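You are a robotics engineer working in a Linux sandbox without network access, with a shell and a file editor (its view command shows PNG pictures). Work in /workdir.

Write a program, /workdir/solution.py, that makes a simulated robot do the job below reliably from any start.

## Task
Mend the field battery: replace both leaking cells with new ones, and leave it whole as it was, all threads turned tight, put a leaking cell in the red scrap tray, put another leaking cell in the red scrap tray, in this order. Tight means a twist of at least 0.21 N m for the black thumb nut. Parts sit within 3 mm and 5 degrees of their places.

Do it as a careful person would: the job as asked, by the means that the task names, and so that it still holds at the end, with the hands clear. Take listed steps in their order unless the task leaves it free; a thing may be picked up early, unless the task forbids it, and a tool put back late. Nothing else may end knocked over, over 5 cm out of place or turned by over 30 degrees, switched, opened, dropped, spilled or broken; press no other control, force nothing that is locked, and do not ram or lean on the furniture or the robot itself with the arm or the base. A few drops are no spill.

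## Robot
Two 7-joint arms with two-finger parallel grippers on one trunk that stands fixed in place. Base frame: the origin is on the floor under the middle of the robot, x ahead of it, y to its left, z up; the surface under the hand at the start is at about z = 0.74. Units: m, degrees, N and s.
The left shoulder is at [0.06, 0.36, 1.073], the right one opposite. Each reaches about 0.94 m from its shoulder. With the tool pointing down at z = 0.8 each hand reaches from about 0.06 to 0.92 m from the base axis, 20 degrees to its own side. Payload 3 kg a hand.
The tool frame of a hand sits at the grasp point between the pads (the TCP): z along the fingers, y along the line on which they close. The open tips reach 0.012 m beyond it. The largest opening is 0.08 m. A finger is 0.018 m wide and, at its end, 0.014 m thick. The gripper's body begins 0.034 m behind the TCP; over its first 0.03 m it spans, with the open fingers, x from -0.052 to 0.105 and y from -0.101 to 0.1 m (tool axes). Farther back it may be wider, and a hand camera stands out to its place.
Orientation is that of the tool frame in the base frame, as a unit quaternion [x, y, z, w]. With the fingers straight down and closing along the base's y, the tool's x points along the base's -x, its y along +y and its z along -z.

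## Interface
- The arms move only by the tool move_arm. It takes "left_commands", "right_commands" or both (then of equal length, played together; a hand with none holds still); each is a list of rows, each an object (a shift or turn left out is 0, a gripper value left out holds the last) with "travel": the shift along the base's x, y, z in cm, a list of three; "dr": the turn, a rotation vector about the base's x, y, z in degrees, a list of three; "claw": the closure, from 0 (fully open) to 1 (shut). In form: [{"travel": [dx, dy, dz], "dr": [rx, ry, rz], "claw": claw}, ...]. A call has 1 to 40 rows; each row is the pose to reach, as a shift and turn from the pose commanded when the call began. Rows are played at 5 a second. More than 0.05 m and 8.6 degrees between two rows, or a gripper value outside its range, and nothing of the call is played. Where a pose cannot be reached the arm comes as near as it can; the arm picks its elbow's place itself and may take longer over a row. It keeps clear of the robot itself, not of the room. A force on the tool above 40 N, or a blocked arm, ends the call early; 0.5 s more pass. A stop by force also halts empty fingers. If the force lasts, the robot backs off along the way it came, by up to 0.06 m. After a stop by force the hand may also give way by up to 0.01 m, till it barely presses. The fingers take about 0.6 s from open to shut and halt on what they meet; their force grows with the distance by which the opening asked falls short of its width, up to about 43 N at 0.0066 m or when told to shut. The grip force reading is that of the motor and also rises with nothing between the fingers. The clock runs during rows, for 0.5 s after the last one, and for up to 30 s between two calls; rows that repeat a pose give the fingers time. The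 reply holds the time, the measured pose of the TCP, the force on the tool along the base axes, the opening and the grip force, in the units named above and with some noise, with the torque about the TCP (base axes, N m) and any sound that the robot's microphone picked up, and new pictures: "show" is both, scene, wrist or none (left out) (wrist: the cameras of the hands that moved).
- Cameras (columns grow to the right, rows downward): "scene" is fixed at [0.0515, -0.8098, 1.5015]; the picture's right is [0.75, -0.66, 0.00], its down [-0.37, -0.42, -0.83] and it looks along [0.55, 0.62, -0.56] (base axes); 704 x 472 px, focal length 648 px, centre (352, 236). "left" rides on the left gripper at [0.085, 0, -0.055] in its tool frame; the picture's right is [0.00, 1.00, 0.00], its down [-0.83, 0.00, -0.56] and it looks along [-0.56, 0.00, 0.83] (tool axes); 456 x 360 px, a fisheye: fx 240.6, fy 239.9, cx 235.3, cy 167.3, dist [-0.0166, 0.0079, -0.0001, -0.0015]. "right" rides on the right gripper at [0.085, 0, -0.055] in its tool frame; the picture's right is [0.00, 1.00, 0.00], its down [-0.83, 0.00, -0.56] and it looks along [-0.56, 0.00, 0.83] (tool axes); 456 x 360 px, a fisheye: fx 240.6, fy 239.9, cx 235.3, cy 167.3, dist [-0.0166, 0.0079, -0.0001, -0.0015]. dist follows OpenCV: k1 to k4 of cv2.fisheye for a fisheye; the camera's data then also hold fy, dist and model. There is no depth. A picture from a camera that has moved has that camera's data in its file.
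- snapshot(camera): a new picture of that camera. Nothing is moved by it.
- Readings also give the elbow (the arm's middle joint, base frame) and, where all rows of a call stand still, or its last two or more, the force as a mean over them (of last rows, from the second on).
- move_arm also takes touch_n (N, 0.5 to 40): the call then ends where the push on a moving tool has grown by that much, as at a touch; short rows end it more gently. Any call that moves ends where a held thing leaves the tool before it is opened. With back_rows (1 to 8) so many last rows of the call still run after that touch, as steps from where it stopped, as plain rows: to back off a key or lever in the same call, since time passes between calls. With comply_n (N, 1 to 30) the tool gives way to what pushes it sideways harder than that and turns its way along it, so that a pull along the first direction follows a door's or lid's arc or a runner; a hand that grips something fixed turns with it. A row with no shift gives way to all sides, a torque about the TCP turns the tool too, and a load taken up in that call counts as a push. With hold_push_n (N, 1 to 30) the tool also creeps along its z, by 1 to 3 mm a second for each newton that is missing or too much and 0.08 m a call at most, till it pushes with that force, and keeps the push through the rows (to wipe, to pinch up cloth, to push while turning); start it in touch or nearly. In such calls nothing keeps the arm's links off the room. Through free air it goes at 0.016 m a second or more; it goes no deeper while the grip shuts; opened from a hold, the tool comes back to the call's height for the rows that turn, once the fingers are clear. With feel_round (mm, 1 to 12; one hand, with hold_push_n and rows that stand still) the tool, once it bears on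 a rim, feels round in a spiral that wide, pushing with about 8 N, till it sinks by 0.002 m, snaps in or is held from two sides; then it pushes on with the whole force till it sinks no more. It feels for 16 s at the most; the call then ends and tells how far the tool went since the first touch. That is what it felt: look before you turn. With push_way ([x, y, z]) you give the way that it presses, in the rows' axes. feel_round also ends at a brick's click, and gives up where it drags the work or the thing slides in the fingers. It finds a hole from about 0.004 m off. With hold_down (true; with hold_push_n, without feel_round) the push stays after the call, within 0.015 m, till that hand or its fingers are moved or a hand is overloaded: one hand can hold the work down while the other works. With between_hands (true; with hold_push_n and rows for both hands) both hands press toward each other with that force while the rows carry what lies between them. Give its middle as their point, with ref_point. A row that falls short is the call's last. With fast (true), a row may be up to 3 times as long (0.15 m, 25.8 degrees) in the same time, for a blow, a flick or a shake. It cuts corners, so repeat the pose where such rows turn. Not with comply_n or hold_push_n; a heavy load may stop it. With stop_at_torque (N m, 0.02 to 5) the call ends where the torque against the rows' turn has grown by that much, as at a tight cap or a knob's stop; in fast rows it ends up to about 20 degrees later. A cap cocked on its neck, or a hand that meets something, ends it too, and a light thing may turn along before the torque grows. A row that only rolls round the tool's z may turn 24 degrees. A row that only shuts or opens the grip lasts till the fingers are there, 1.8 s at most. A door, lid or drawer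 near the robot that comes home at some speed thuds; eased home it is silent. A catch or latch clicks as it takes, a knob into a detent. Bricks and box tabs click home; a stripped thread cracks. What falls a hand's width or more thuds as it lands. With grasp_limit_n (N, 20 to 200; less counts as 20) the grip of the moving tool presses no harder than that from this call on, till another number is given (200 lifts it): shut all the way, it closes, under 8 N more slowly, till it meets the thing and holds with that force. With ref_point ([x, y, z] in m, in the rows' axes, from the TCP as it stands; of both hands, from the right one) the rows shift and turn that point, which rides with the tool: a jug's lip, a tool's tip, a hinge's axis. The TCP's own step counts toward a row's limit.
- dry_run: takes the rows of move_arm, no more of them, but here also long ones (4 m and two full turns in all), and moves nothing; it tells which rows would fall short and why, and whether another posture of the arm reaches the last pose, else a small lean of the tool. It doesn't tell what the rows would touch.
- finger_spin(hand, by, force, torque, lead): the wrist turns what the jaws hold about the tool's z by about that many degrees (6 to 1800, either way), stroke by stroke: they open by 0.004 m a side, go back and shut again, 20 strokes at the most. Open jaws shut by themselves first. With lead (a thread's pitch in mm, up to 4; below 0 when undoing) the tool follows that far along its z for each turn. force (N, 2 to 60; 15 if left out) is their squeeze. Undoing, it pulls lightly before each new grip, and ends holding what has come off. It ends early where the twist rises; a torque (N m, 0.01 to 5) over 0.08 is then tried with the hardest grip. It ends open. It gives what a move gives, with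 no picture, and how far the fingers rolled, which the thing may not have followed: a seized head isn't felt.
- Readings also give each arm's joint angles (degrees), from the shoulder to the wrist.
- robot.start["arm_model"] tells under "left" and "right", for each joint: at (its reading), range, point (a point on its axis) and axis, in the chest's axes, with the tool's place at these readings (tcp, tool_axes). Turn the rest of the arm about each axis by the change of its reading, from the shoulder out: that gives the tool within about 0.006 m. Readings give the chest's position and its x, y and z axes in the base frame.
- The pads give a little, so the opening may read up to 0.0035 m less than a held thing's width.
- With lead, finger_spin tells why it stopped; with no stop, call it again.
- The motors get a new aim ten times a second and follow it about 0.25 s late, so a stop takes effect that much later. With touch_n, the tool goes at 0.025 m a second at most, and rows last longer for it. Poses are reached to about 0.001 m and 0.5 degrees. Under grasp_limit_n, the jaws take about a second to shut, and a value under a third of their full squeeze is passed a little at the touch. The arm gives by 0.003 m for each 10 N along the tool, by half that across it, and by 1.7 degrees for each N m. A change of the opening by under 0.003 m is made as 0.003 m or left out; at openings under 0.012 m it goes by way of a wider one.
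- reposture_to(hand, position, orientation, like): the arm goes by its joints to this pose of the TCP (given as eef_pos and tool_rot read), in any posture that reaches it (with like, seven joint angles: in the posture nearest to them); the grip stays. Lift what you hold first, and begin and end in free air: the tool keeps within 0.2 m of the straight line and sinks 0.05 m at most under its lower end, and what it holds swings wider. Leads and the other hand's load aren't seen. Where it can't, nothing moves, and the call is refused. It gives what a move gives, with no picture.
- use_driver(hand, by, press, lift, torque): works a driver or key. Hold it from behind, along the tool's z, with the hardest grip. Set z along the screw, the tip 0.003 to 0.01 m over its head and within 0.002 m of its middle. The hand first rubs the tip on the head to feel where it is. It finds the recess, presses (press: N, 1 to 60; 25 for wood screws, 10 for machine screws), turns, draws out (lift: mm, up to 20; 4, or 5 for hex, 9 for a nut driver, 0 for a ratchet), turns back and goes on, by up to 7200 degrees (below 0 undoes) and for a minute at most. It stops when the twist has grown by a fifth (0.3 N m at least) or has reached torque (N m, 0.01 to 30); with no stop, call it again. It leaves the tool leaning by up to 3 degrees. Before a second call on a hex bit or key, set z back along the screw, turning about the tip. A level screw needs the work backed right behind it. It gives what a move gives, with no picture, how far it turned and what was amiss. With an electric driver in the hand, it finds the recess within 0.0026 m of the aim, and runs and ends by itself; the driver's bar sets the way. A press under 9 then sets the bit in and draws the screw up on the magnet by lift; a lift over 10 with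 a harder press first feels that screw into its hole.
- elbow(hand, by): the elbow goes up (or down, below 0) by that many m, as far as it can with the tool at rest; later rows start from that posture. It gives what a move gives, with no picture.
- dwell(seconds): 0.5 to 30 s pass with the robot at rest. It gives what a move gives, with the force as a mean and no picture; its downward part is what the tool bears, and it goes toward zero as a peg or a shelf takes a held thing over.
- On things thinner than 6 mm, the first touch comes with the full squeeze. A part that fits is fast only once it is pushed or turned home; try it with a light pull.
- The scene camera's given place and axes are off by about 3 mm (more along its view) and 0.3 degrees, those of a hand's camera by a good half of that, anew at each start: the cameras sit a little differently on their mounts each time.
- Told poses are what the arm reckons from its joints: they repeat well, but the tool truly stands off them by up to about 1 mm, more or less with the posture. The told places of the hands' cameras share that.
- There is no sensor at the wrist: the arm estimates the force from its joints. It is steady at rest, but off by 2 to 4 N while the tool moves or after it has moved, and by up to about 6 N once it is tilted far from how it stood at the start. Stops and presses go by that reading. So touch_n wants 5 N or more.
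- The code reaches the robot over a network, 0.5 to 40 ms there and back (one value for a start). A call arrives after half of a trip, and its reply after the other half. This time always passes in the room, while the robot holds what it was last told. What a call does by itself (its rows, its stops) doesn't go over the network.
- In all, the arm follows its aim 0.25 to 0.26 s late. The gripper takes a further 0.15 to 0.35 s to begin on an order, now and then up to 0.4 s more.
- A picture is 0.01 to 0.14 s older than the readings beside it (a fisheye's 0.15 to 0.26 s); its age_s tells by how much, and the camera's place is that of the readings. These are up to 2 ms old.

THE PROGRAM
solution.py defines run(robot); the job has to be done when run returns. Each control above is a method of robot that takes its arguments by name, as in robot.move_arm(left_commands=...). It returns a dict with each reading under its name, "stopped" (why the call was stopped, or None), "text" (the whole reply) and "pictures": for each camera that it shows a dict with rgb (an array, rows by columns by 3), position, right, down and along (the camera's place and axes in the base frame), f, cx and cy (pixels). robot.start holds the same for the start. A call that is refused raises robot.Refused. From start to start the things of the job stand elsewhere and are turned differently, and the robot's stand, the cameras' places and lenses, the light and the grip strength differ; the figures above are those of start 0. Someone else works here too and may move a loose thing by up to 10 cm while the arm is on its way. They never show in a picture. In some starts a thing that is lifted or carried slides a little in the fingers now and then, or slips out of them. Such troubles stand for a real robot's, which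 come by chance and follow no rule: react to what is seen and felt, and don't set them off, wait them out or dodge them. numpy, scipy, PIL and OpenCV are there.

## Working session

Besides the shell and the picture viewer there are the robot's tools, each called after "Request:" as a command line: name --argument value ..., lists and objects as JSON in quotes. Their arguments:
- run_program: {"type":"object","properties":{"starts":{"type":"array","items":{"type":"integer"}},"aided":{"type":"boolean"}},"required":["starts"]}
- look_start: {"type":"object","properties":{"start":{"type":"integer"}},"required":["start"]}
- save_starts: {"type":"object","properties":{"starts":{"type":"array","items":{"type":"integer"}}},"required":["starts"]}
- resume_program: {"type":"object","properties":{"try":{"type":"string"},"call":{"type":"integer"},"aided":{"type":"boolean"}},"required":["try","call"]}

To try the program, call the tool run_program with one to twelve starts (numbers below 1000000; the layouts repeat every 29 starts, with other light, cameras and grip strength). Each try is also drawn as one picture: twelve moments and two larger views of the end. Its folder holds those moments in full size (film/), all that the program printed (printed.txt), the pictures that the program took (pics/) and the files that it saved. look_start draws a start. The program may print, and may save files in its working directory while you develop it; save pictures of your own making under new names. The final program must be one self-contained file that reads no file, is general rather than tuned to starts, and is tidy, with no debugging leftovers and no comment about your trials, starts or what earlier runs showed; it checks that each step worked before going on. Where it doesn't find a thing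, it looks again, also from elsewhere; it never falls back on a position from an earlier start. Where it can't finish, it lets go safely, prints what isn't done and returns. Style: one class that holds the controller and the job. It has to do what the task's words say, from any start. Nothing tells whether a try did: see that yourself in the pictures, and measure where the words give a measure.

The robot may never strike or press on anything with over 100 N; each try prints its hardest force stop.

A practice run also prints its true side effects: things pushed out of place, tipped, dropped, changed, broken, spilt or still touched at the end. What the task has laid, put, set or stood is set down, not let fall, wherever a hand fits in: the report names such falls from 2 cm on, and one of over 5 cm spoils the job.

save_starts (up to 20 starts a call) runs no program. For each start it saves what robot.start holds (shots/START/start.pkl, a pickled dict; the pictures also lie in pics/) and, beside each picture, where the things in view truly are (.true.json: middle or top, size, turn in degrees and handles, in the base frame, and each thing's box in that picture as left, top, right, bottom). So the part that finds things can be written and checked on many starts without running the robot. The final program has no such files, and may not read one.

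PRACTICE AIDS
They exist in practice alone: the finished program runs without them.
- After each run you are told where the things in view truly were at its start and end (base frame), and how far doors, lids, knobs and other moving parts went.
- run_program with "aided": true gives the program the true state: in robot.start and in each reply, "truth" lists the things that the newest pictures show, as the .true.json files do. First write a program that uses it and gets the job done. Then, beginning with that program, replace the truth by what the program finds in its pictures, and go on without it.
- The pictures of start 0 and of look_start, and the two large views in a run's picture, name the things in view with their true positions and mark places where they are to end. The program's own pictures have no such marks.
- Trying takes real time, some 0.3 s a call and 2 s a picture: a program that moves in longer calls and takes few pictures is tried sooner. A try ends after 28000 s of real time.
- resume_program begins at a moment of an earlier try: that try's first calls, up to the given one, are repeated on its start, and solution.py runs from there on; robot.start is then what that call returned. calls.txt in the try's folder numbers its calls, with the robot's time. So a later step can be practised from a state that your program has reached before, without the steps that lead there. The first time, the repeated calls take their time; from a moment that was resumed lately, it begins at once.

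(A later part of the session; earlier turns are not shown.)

```bash
cd /workdir && ls && cat base.py exp1.py vis.py mont.py
```

```text
base.py
exp1.py
mont.py
pics
runs
shots
solution.py
start0
v
vis.py
import numpy as np, time, pickle
from scipy.spatial.transform import Rotation as Rot
DOWN=Rot.from_quat([0,1,0,0])
def down(yaw,pitch=0): return Rot.from_euler('z',yaw,degrees=True)*Rot.from_euler('y',pitch,degrees=True)*DOWN
class B:
    def __init__(s,robot):
        s.r=robot; s.last=robot.start; s.n=0; s.log=[]; s.cmd={}; s.pitch={}
        for h in('left','right'): s.sync(h)
    def sync(s,h): s.cmd[h]=(s.pos(h),s.rot(h))
    def pos(s,h): return np.array(s.last[h+'_eef_pos'])
    def rot(s,h): return Rot.from_quat(s.last[h+'_tool_rot'])
    def yaw(s,h):
        y=(s.cmd[h][1]*DOWN.inv()).as_euler('ZYX',degrees=True)[0]
        g=30-s.last[h+'_joint angles'][6] if h=='right' else s.last[h+'_joint angles'][6]-10
        return y+360*round((g-y)/360)
    def rep(s,h,tag=''):
        l=s.last
        extra=[x for x in l['text'].split('\n') if not x.startswith(('t:','left_','right_','chest','left joints','right joints','stop'))]
        print(tag,h[0],l['t'],l[h+'_eef_pos'],np.round((s.rot(h)*DOWN.inv()).as_euler('zyx',degrees=True),1).tolist(),'F',l[h+'_wrist_force'],'T',l[h+'_ft_torque'],'w',l[h+'_grip_width'],l[h+'_grip_force'],'j7',l[h+'_joint angles'][6],(l['stopped'] or '')[:45],extra or '')
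    def go(s,h,p=None,yaw=None,claw=None,step=0.04,hold=1,tag='',sync=False,rs=8,quiet=False,pitch=0,**kw):
        p0,R0=s.cmd[h]
        d=np.zeros(3) if p is None else np.array(p)-p0
        y0=s.yaw(h); dy=0 if yaw is None else yaw-y0
        t0=s.pitch.get(h,0); s.pitch[h]=pitch
        if np.linalg.norm(d)<1e-9 and rs==8 and pitch==t0==0: rs=23
        n=max(1,int(np.ceil(max(np.linalg.norm(d)/step,np.hypot(dy,pitch-t0)/rs))))
        rows=[]
        for i in list(range(1,n+1))+[n]*hold:
            R=down(y0+dy*i/n,t0+(pitch-t0)*i/n) if yaw is not None else R0
            r={'travel':list(d*100*i/n),'dr':list((R*R0.inv()).as_rotvec(degrees=True))}
            if claw is not None: r['claw']=claw
            rows.append(r)
        s.last=s.r.move_arm(**{h+'_commands':rows},**kw)
        if not quiet or s.last['stopped']: s.rep(h,tag)
        s.cmd[h]=(p0+d,R)
        if s.last['stopped'] or sync: s.sync(h)
        return s.last
    def spin(s,h,**kw):
        s.last=s.r.finger_spin(hand=h,**kw); s.rep(h,'spin'); s.sync(h); return s.last
    def dwell(s,h,t=0.5):
        s.last=s.r.dwell(seconds=t); s.rep(h,'dwell')
    def snap(s,c,tag=''):
        r=s.r.snapshot(camera=c)
        s.log.append((tag,c,{k:v for k,v in r.items()},s.last))
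        return r
    def tr(s,name,c='scene'):
        r=s.snap(c)
        for t in r['truth']:
            if any(n in t['name'] for n in name.split(',')): print('   ',t['name'],t['centre'],t['yaw'],t['tilt'])
    def save(s): pickle.dump(s.log,open('log.pkl','wb'))
def run(robot):
    b=B(robot)
    try: body(b)
    finally:
        import json
        json.dump([(t,c,r.get('truth'),{k:v for k,v in l.items() if k not in('pictures','truth','arm_model','text')}) for t,c,r,l in b.log],open('log.json','w'))
def body(b):
    K={}
    def see(h,tag):
        r=b.snap(h,tag)
        return r['truth']
    T=[]
    for h,sg in(('left',1),('right',-1)):
        b.go(h,[0.50,sg*0.22,1.08],0,pitch=20,quiet=True,hold=2)
    for h in('left','right'): T+=see(h,'survey')
    T+=b.r.start['truth']
    c=np.array([t for t in T if t['name']=='clamp bar'][0]['centre'])
    cell=np.array([t for t in T if t['name']=='blue dry cell' and t['foot_top_z'][0]<0.742][0]['centre'])
    b.go('right',[0.42,-0.42,1.0],0,quiet=True)
    for h,sg in(('left',1),('right',-1)):
        for p,yaw in(([0.0,sg*0.03,0.93],0),([0.035,sg*0.10,0.875],0),([0.0,sg*0.09,0.885],-sg*90),([0,sg*0.06,0.885],-sg*180)):
            b.go(h,[c[0]+p[0],c[1]+p[1],p[2]],yaw,quiet=True,hold=2); see(h,'cal')
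        b.go(h,yaw=0,quiet=True,hold=0)
        if h=='left': b.go(h,[0.42,0.42,1.0],0,quiet=True)
    h='right'
    for k in range(3):
        b.go(h,[cell[0],cell[1],0.87],0,claw=0.3,quiet=True,hold=2)
        t=[t for t in see(h,'hover') if t['name']=='blue dry cell' and t['foot_top_z'][0]<0.742]
        if not t: t=[t for t in see('scene','hover')+see('left','hover') if t['name']=='blue dry cell' and t['foot_top_z'][0]<0.742]
        n=np.array(t[0]['centre']); d=np.linalg.norm(n-cell); cell=n
        if d<0.003: break
        print('moved',round(d,3),b.last['t'])
    near=cell[0]>c[0] and abs(cell[1]-c[1])<0.22
    yaw=45 if near and cell[1]<c[1] else -45 if near else 0
    b.go(h,[cell[0],cell[1],0.87],yaw,quiet=True)
    b.go(h,[cell[0],cell[1],0.793],yaw,step=0.005,touch_n=8,quiet=True)
    def held(tag):
        t=[t for t in see(h,tag) if t['name']=='blue dry cell']
        if not t: print(tag,'unseen',b.last[h+'_grip_width']); return
        t=min(t,key=lambda t:np.linalg.norm(t['centre']-b.pos(h)))
        print(tag,b.last['t'],np.round(b.rot(h).inv().apply(t['centre']-b.pos(h))*1000).tolist(),t['tilt'],b.last[h+'_grip_width'],b.last[h+'_grip_force'],end=' | ')
    b.go(h,claw=1,hold=0,quiet=True); held('grip')
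    for i,p in enumerate(([cell[0],cell[1],0.83],[cell[0],cell[1],0.91],[c[0]-0.27,c[1],0.91],[c[0]-0.27,c[1]-0.25,0.91],[c[0]-0.1,c[1]-0.2,0.91],[c[0]-0.27,c[1]-0.05,0.91],[c[0]-0.27,c[1]-0.05,0.81])):
        b.go(h,p,yaw,quiet=True); held('c%d'%i)
    b.go(h,[c[0]-0.27,c[1]-0.05,0.78],yaw,step=0.004,touch_n=6,quiet=True); b.go(h,claw=0.3,hold=0,quiet=True)
    b.go(h,[c[0]-0.27,c[1]-0.05,0.87],yaw,quiet=True); see(h,'after')
import numpy as np, cv2, json, pickle
from PIL import Image
def load(png):
    d=json.load(open(png[:-4]+'.json')); d={k:(np.array(v) if isinstance(v,list) else v) for k,v in d.items()}
    d['rgb']=np.array(Image.open(png).convert('RGB')); return d
def project(p,X):
    X=np.asarray(X,float); R=np.array([p['right'],p['down'],p['along']])
    c=(X-p['position'])@R.T
    if p.get('model')=='fisheye':
        r=np.hypot(c[...,0],c[...,1])+1e-12; th=np.arctan2(r,c[...,2]); k=p['dist']; t2=th*th
        d=th*(1+t2*(k[0]+t2*(k[1]+t2*(k[2]+t2*k[3]))))/r
        return np.stack([p['cx']+p['f']*d*c[...,0],p['cy']+p['fy']*d*c[...,1]],-1)
    z=np.maximum(c[...,2],1e-6)
    return np.stack([p['cx']+p['f']*c[...,0]/z,p['cy']+p['f']*c[...,1]/z],-1)
def topdown(p,z,x0,x1,y0,y1,res):
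    xs=np.arange(x1,x0,-res); ys=np.arange(y1,y0,-res)
    X,Y=np.meshgrid(xs,ys,indexing='ij')
    uv=project(p,np.stack([X,Y,np.full_like(X,z)],-1)).astype(np.float32)
    return cv2.remap(p['rgb'],uv[...,0],uv[...,1],cv2.INTER_LINEAR)
import sys,glob
from PIL import Image, ImageDraw
def mont(files,out,cols=3,scale=1.0,crop=None):
    ims=[Image.open(f).convert('RGB') for f in files]
    if crop: ims=[m.crop(crop) for m in ims]
    ims=[m.resize((int(m.width*scale),int(m.height*scale)),Image.LANCZOS) for m in ims]
    w=max(m.width for m in ims);h=max(m.height for m in ims)
    W=Image.new('RGB',(w*cols,h*((len(ims)+cols-1)//cols)))
    for i,m in enumerate(ims):
        ImageDraw.Draw(m).text((3,3),'/'.join(files[i].split('/')[-3:]).replace('/pics',''),fill=(255,255,0))
        W.paste(m,(w*(i%cols),h*(i//cols)))
    W.save(out)
if __name__=='__main__':
    crop=None
    a=sys.argv[1:]
    if a[0].startswith('crop='): crop=tuple(map(int,a.pop(0)[5:].split(',')))
    mont(a[3:],a[0],int(a[1]),float(a[2]),crop)
```

```bash
cd /workdir && ls runs runs/015_start0 runs/015_start0/pics && cat runs/015_start0/calls.txt | head -70; ls shots/0 shots/0/pics; cat shots/0/pics/000_left.json
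```

```text
runs:
003_start2
004_start2
005_start2
006_start2
007_start2
008_start2
009_start2
010_start2
011_start2
012_start2
013_start2
014_start2
015_start0
015_start1
015_start3
015_start4
016_start10
016_start11
016_start12
016_start5
016_start6
016_start7
016_start8
016_start9

runs/015_start0:
calls.txt
film
film.png
log.json
pics
printed.txt
solution.py

runs/015_start0/pics:
000_left.json
000_left.png
000_right.json
000_right.png
000_scene.json
000_scene.png
003_left.json
003_left.png
004_right.json
004_right.png
008_left.json
008_left.png
010_left.json
010_left.png
013_left.json
013_left.png
015_left.json
015_left.png
021_right.json
021_right.png
023_right.json
023_right.png
025_right.json
025_right.png
028_right.json
028_right.png
031_right.json
031_right.png
036_right.json
036_right.png
038_right.json
038_right.png
040_right.json
040_right.png
043_right.json
043_right.png
045_right.json
045_right.png
047_right.json
047_right.png
050_right.json
050_right.png
052_right.json
052_right.png
057_right.json
057_right.png
1 1.6 s move_arm
2 3.1 s move_arm
3 3.1 s snapshot
4 3.2 s snapshot
5 5.1 s move_arm
6 8.1 s move_arm
7 8.1 s snapshot
8 9.7 s move_arm
9 9.7 s snapshot
10 13.0 s move_arm
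11 13.1 s snapshot
12 16.4 s move_arm
13 16.4 s snapshot
14 18.6 s move_arm
15 22.1 s move_arm
16 25.1 s move_arm
17 25.1 s snapshot
18 26.7 s move_arm
19 26.7 s snapshot
20 30.0 s move_arm
21 30.1 s snapshot
22 33.4 s move_arm
23 33.5 s snapshot
24 35.6 s move_arm
25 37.3 s move_arm
26 37.4 s snapshot
27 38.3 s move_arm
28 42.3 s move_arm
29 43.9 s move_arm
30 43.9 s snapshot
31 44.9 s move_arm
32 44.9 s snapshot
33 46.3 s move_arm
34 46.3 s snapshot
35 48.3 s move_arm
36 48.3 s snapshot
37 50.4 s move_arm
38 50.5 s snapshot
39 51.9 s move_arm
40 51.9 s snapshot
41 53.9 s move_arm
42 53.9 s snapshot
43 55.3 s move_arm
44 55.3 s snapshot
45 57.6 s move_arm
46 58.8 s move_arm
47 60.1 s move_arm
48 60.2 s snapshot
shots/0:
pics
start.pkl

shots/0/pics:
000_left.json
000_left.png
000_left.true.json
000_right.json
000_right.png
000_right.true.json
000_scene.json
000_scene.png
000_scene.true.json
{"position": [0.4652, 0.1989, 1.1144], "right": [-0.0001, 1.0, 0.0016], "down": [0.8276, -0.0007, 0.5614], "along": [0.5614, 0.0014, -0.8276], "f": 240.6, "cx": 235.3, "cy": 167.3, "fy": 239.9, "dist": [-0.0166, 0.0079, -0.0001, -0.0015], "model": "fisheye", "age_s": 0.168}
```

```bash
cd /workdir && python3 mont.py v/a.png 4 0.9 runs/015_start0/pics/0{03_left,04_right,08_left,10_left,13_left,15_left,21_right,23_right,25_right,28_right,31_right,36_right,38_right,43_right,47_right,57_right}.png; cat shots/0/pics/000_scene.true.json | head -c 5000
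```

```text
{"time_s": 0.0, "things": [{"name": "blue dry cell", "centre": [0.685, 0.015, 0.778], "size": [0.033, 0.033, 0.061], "yaw": -90.0, "tilt": 0, "foot_top_z": [0.748, 0.809], "box": [311, 243, 326, 257]}, {"name": "blue dry cell", "centre": [0.685, -0.031, 0.778], "size": [0.033, 0.033, 0.061], "yaw": -90.0, "tilt": 180, "foot_top_z": [0.748, 0.809], "box": [326, 253, 342, 267]}, {"name": "blue dry cell", "centre": [0.593, -0.238, 0.77], "size": [0.033, 0.033, 0.061], "yaw": 37.0, "tilt": 0, "foot_top_z": [0.74, 0.801], "box": [363, 320, 383, 360]}, {"name": "blue dry cell", "centre": [0.781, -0.253, 0.776], "size": [0.033, 0.033, 0.061], "yaw": -74.0, "tilt": 180, "foot_top_z": [0.746, 0.807], "box": [447, 275, 467, 303]}, {"name": "blue dry cell", "centre": [0.685, -0.169, 0.778], "size": [0.033, 0.033, 0.061], "yaw": -90.0, "tilt": 0, "foot_top_z": [0.748, 0.809], "box": [375, 287, 393, 302]}, {"name": "blue dry cell", "centre": [0.685, -0.215, 0.778], "size": [0.033, 0.033, 0.061], "yaw": -90.0, "tilt": 180, "foot_top_z": [0.748, 0.809], "box": [393, 300, 413, 315]}, {"name": "yellow cell link", "centre": [0.685, -0.008, 0.819], "size": [0.09, 0.042, 0.036], "yaw": -90.0, "tilt": 0, "foot_top_z": [0.801, 0.837], "box": [306, 226, 338, 257]}, {"name": "yellow cell link", "centre": [0.685, -0.1, 0.819], "size": [0.09, 0.042, 0.036], "yaw": -90.0, "tilt": 0, "foot_top_z": [0.801, 0.837], "box": [337, 253, 371, 279]}, {"name": "yellow cell link", "centre": [0.685, -0.192, 0.819], "size": [0.09, 0.042, 0.036], "yaw": -90.0, "tilt": 0, "foot_top_z": [0.801, 0.837], "box": [371, 270, 411, 304]}, {"name": "clamp bar", "centre": [0.685, -0.1, 0.82], "size": [0.35, 0.03, 0.012], "yaw": -90.0, "tilt": 0, "foot_top_z": [0.814, 0.826], "box": [295, 218, 435, 309]}, {"name":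 "black thumb nut", "centre": [0.685, 0.06, 0.833], "size": [0.03, 0.03, 0.015], "yaw": -90.0, "tilt": 0, "foot_top_z": [0.826, 0.841], "box": [297, 211, 302, 220]}, {"name": "black thumb nut", "centre": [0.685, -0.26, 0.833], "size": [0.03, 0.03, 0.015], "yaw": -90.0, "tilt": 0, "foot_top_z": [0.826, 0.841], "box": [415, 284, 433, 300]}, {"name": "leaking cell", "centre": [0.685, -0.077, 0.778], "size": [0.033, 0.033, 0.061], "yaw": -90.0, "tilt": 0, "foot_top_z": [0.748, 0.809], "box": [342, 264, 358, 278]}, {"name": "leaking cell", "centre": [0.685, -0.123, 0.778], "size": [0.033, 0.033, 0.061], "yaw": -90.0, "tilt": 180, "foot_top_z": [0.748, 0.809], "box": [358, 275, 375, 290]}, {"name": "cells scrap", "top": [0.665, 0.204, 0.744], "size": [0.124, 0.104], "yaw": -123.0}, {"name": "red scrap tray", "centre": [0.665, 0.204, 0.76], "size": [0.13, 0.11, 0.04], "yaw": -123.0, "tilt": 0, "foot_top_z": [0.74, 0.78], "box": [230, 197, 285, 247]}]}
```

View /workdir/v/a.png

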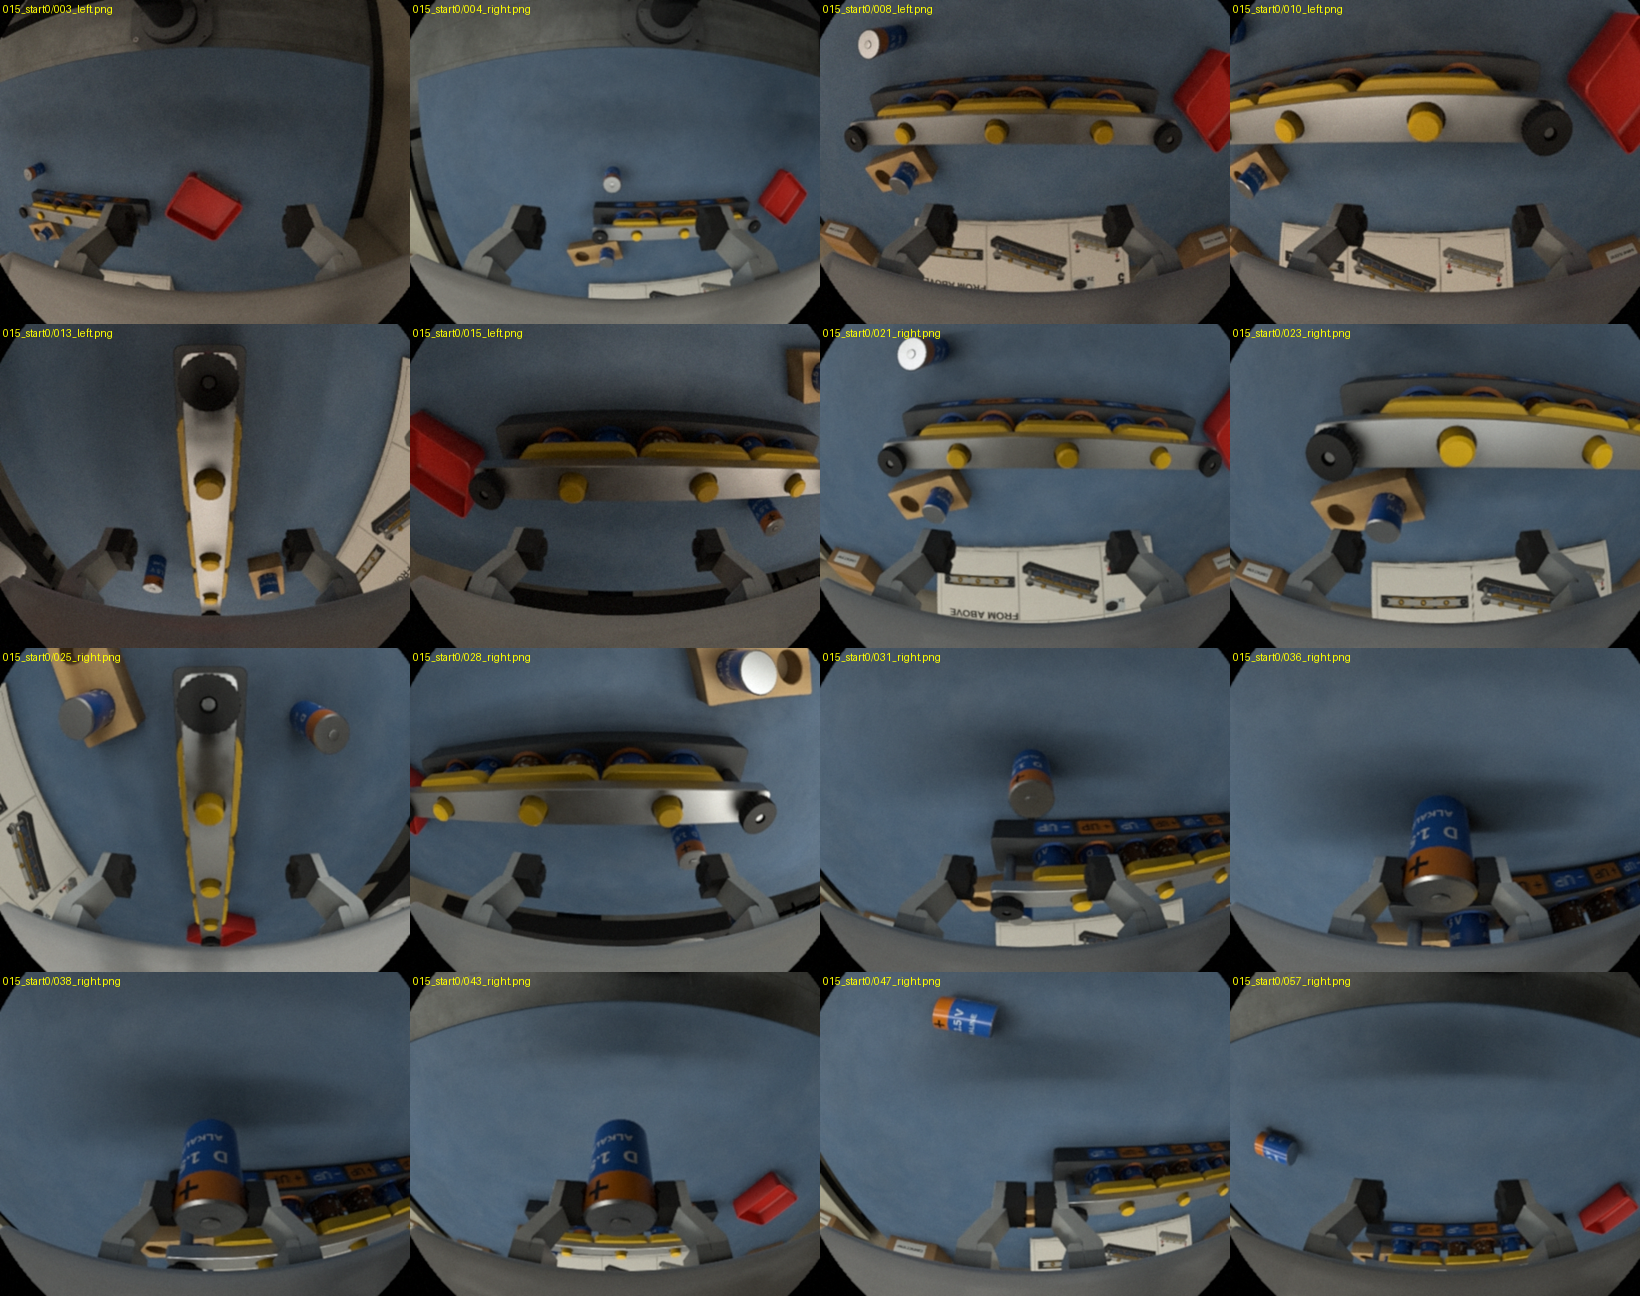

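View /workdir/start0/pics/000_scene.png

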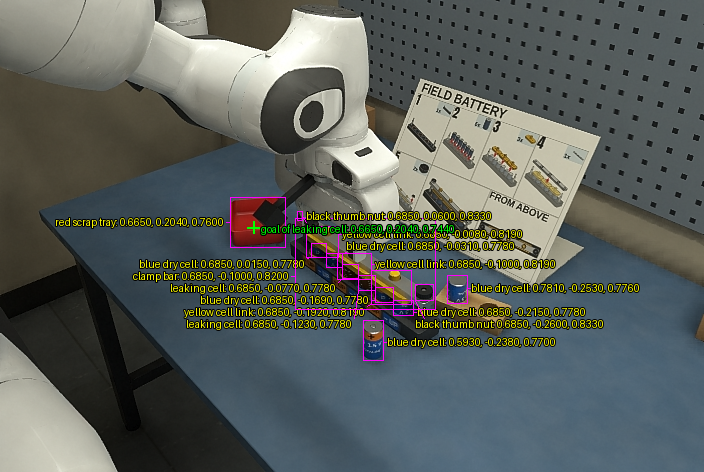

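```bash
cd /workdir && for r in 007 008 009 010 011 012; do echo $r $(ls runs/${r}_start2/pics | grep png | grep -v scene | tr '\n' ' '); done; python3 mont.py v/a.png 4 0.9 $(ls runs/008_start2/pics/*.png | grep -v scene | tail -20)
```

```text
007 038_left.png 046_left.png 076_left.png 082_left.png 089_left.png 092_left.png 094_left.png
008 102_left.png 105_right.png 108_right.png 110_right.png 113_right.png 116_right.png 119_right.png 123_right.png 125_right.png 128_right.png 130_right.png 132_right.png 135_right.png 138_right.png 141_right.png 146_right.png 148_right.png 150_right.png 152_right.png 154_right.png 157_right.png 160_right.png
009 163_right.png 169_right.png 171_right.png 173_right.png 177_right.png 183_right.png 185_right.png 187_right.png 189_right.png 191_right.png 193_right.png 195_right.png 197_right.png 199_right.png 201_right.png 203_right.png 206_right.png 208_right.png 210_right.png 212_right.png 214_right.png 216_right.png
010 219_right.png 221_right.png 226_right.png 228_right.png 230_right.png 233_right.png 237_right.png 244_right.png 247_right.png 250_right.png 253_right.png 256_right.png 259_right.png 262_right.png
011 268_right.png 270_right.png 274_right.png 276_right.png 278_right.png 280_right.png 283_right.png 286_right.png 289_right.png 292_right.png 296_right.png 298_right.png 302_right.png 305_right.png 316_right.png
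012 321_right.png 324_right.png 327_right.png 330_right.png 335_right.png 342_right.png 348_right.png 355_right.png 361_right.png 367_right.png 372_right.png
```

View /workdir/v/a.png

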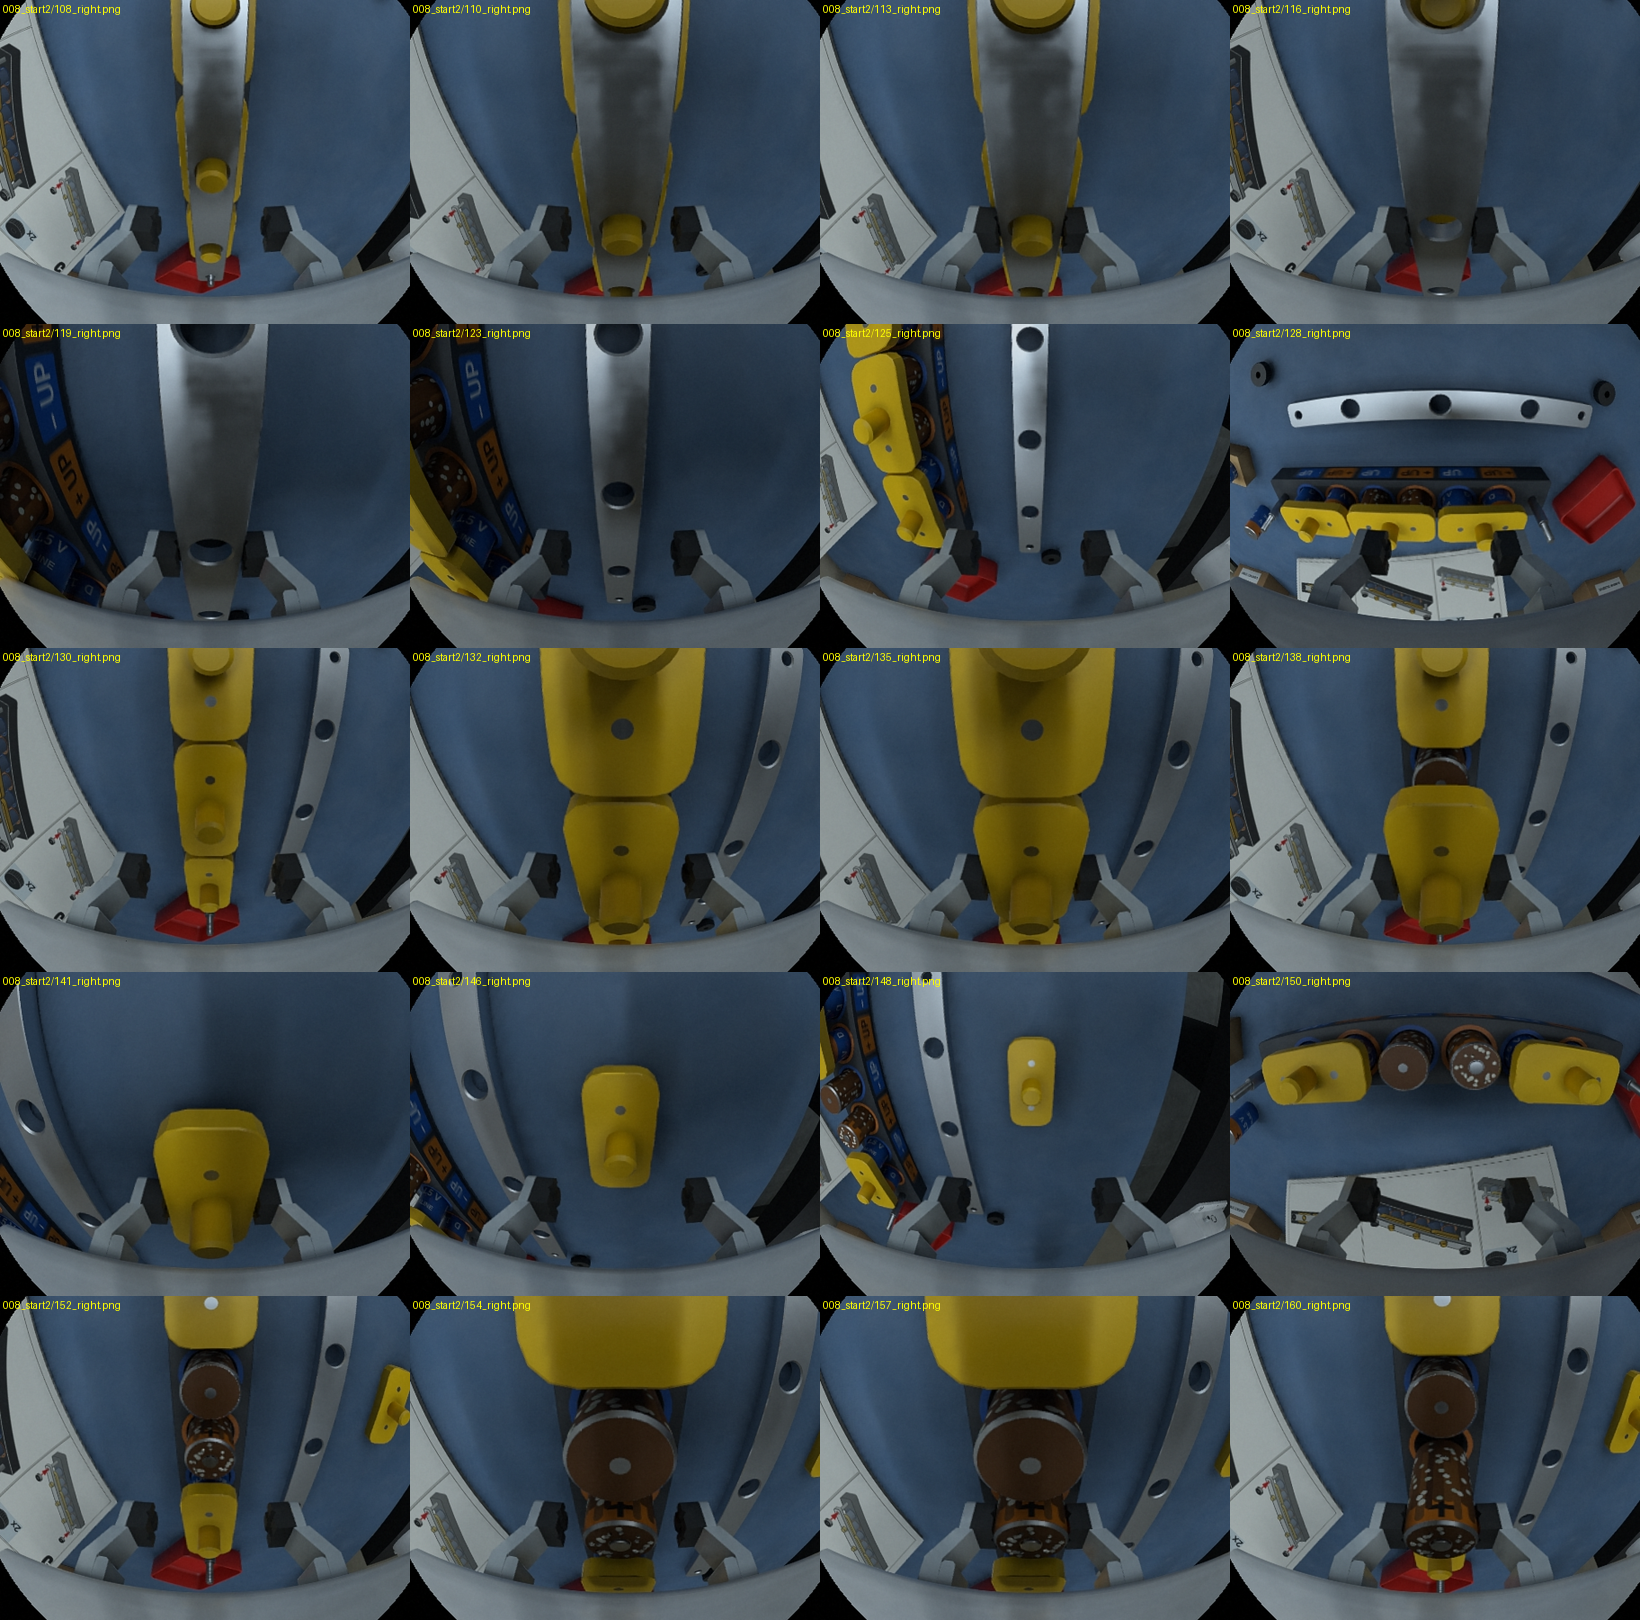

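```bash
cd /workdir && python3 mont.py v/a.png 5 0.75 runs/009_start2/pics/{169,177,183,187,191,197,203,206,210,216}_right.png runs/010_start2/pics/{221,230,244,250,256}_right.png runs/011_start2/pics/{268,276,283,296,305}_right.png runs/012_start2/pics/{321,324,327,335,372}_right.png
```

```text
(no output)
```

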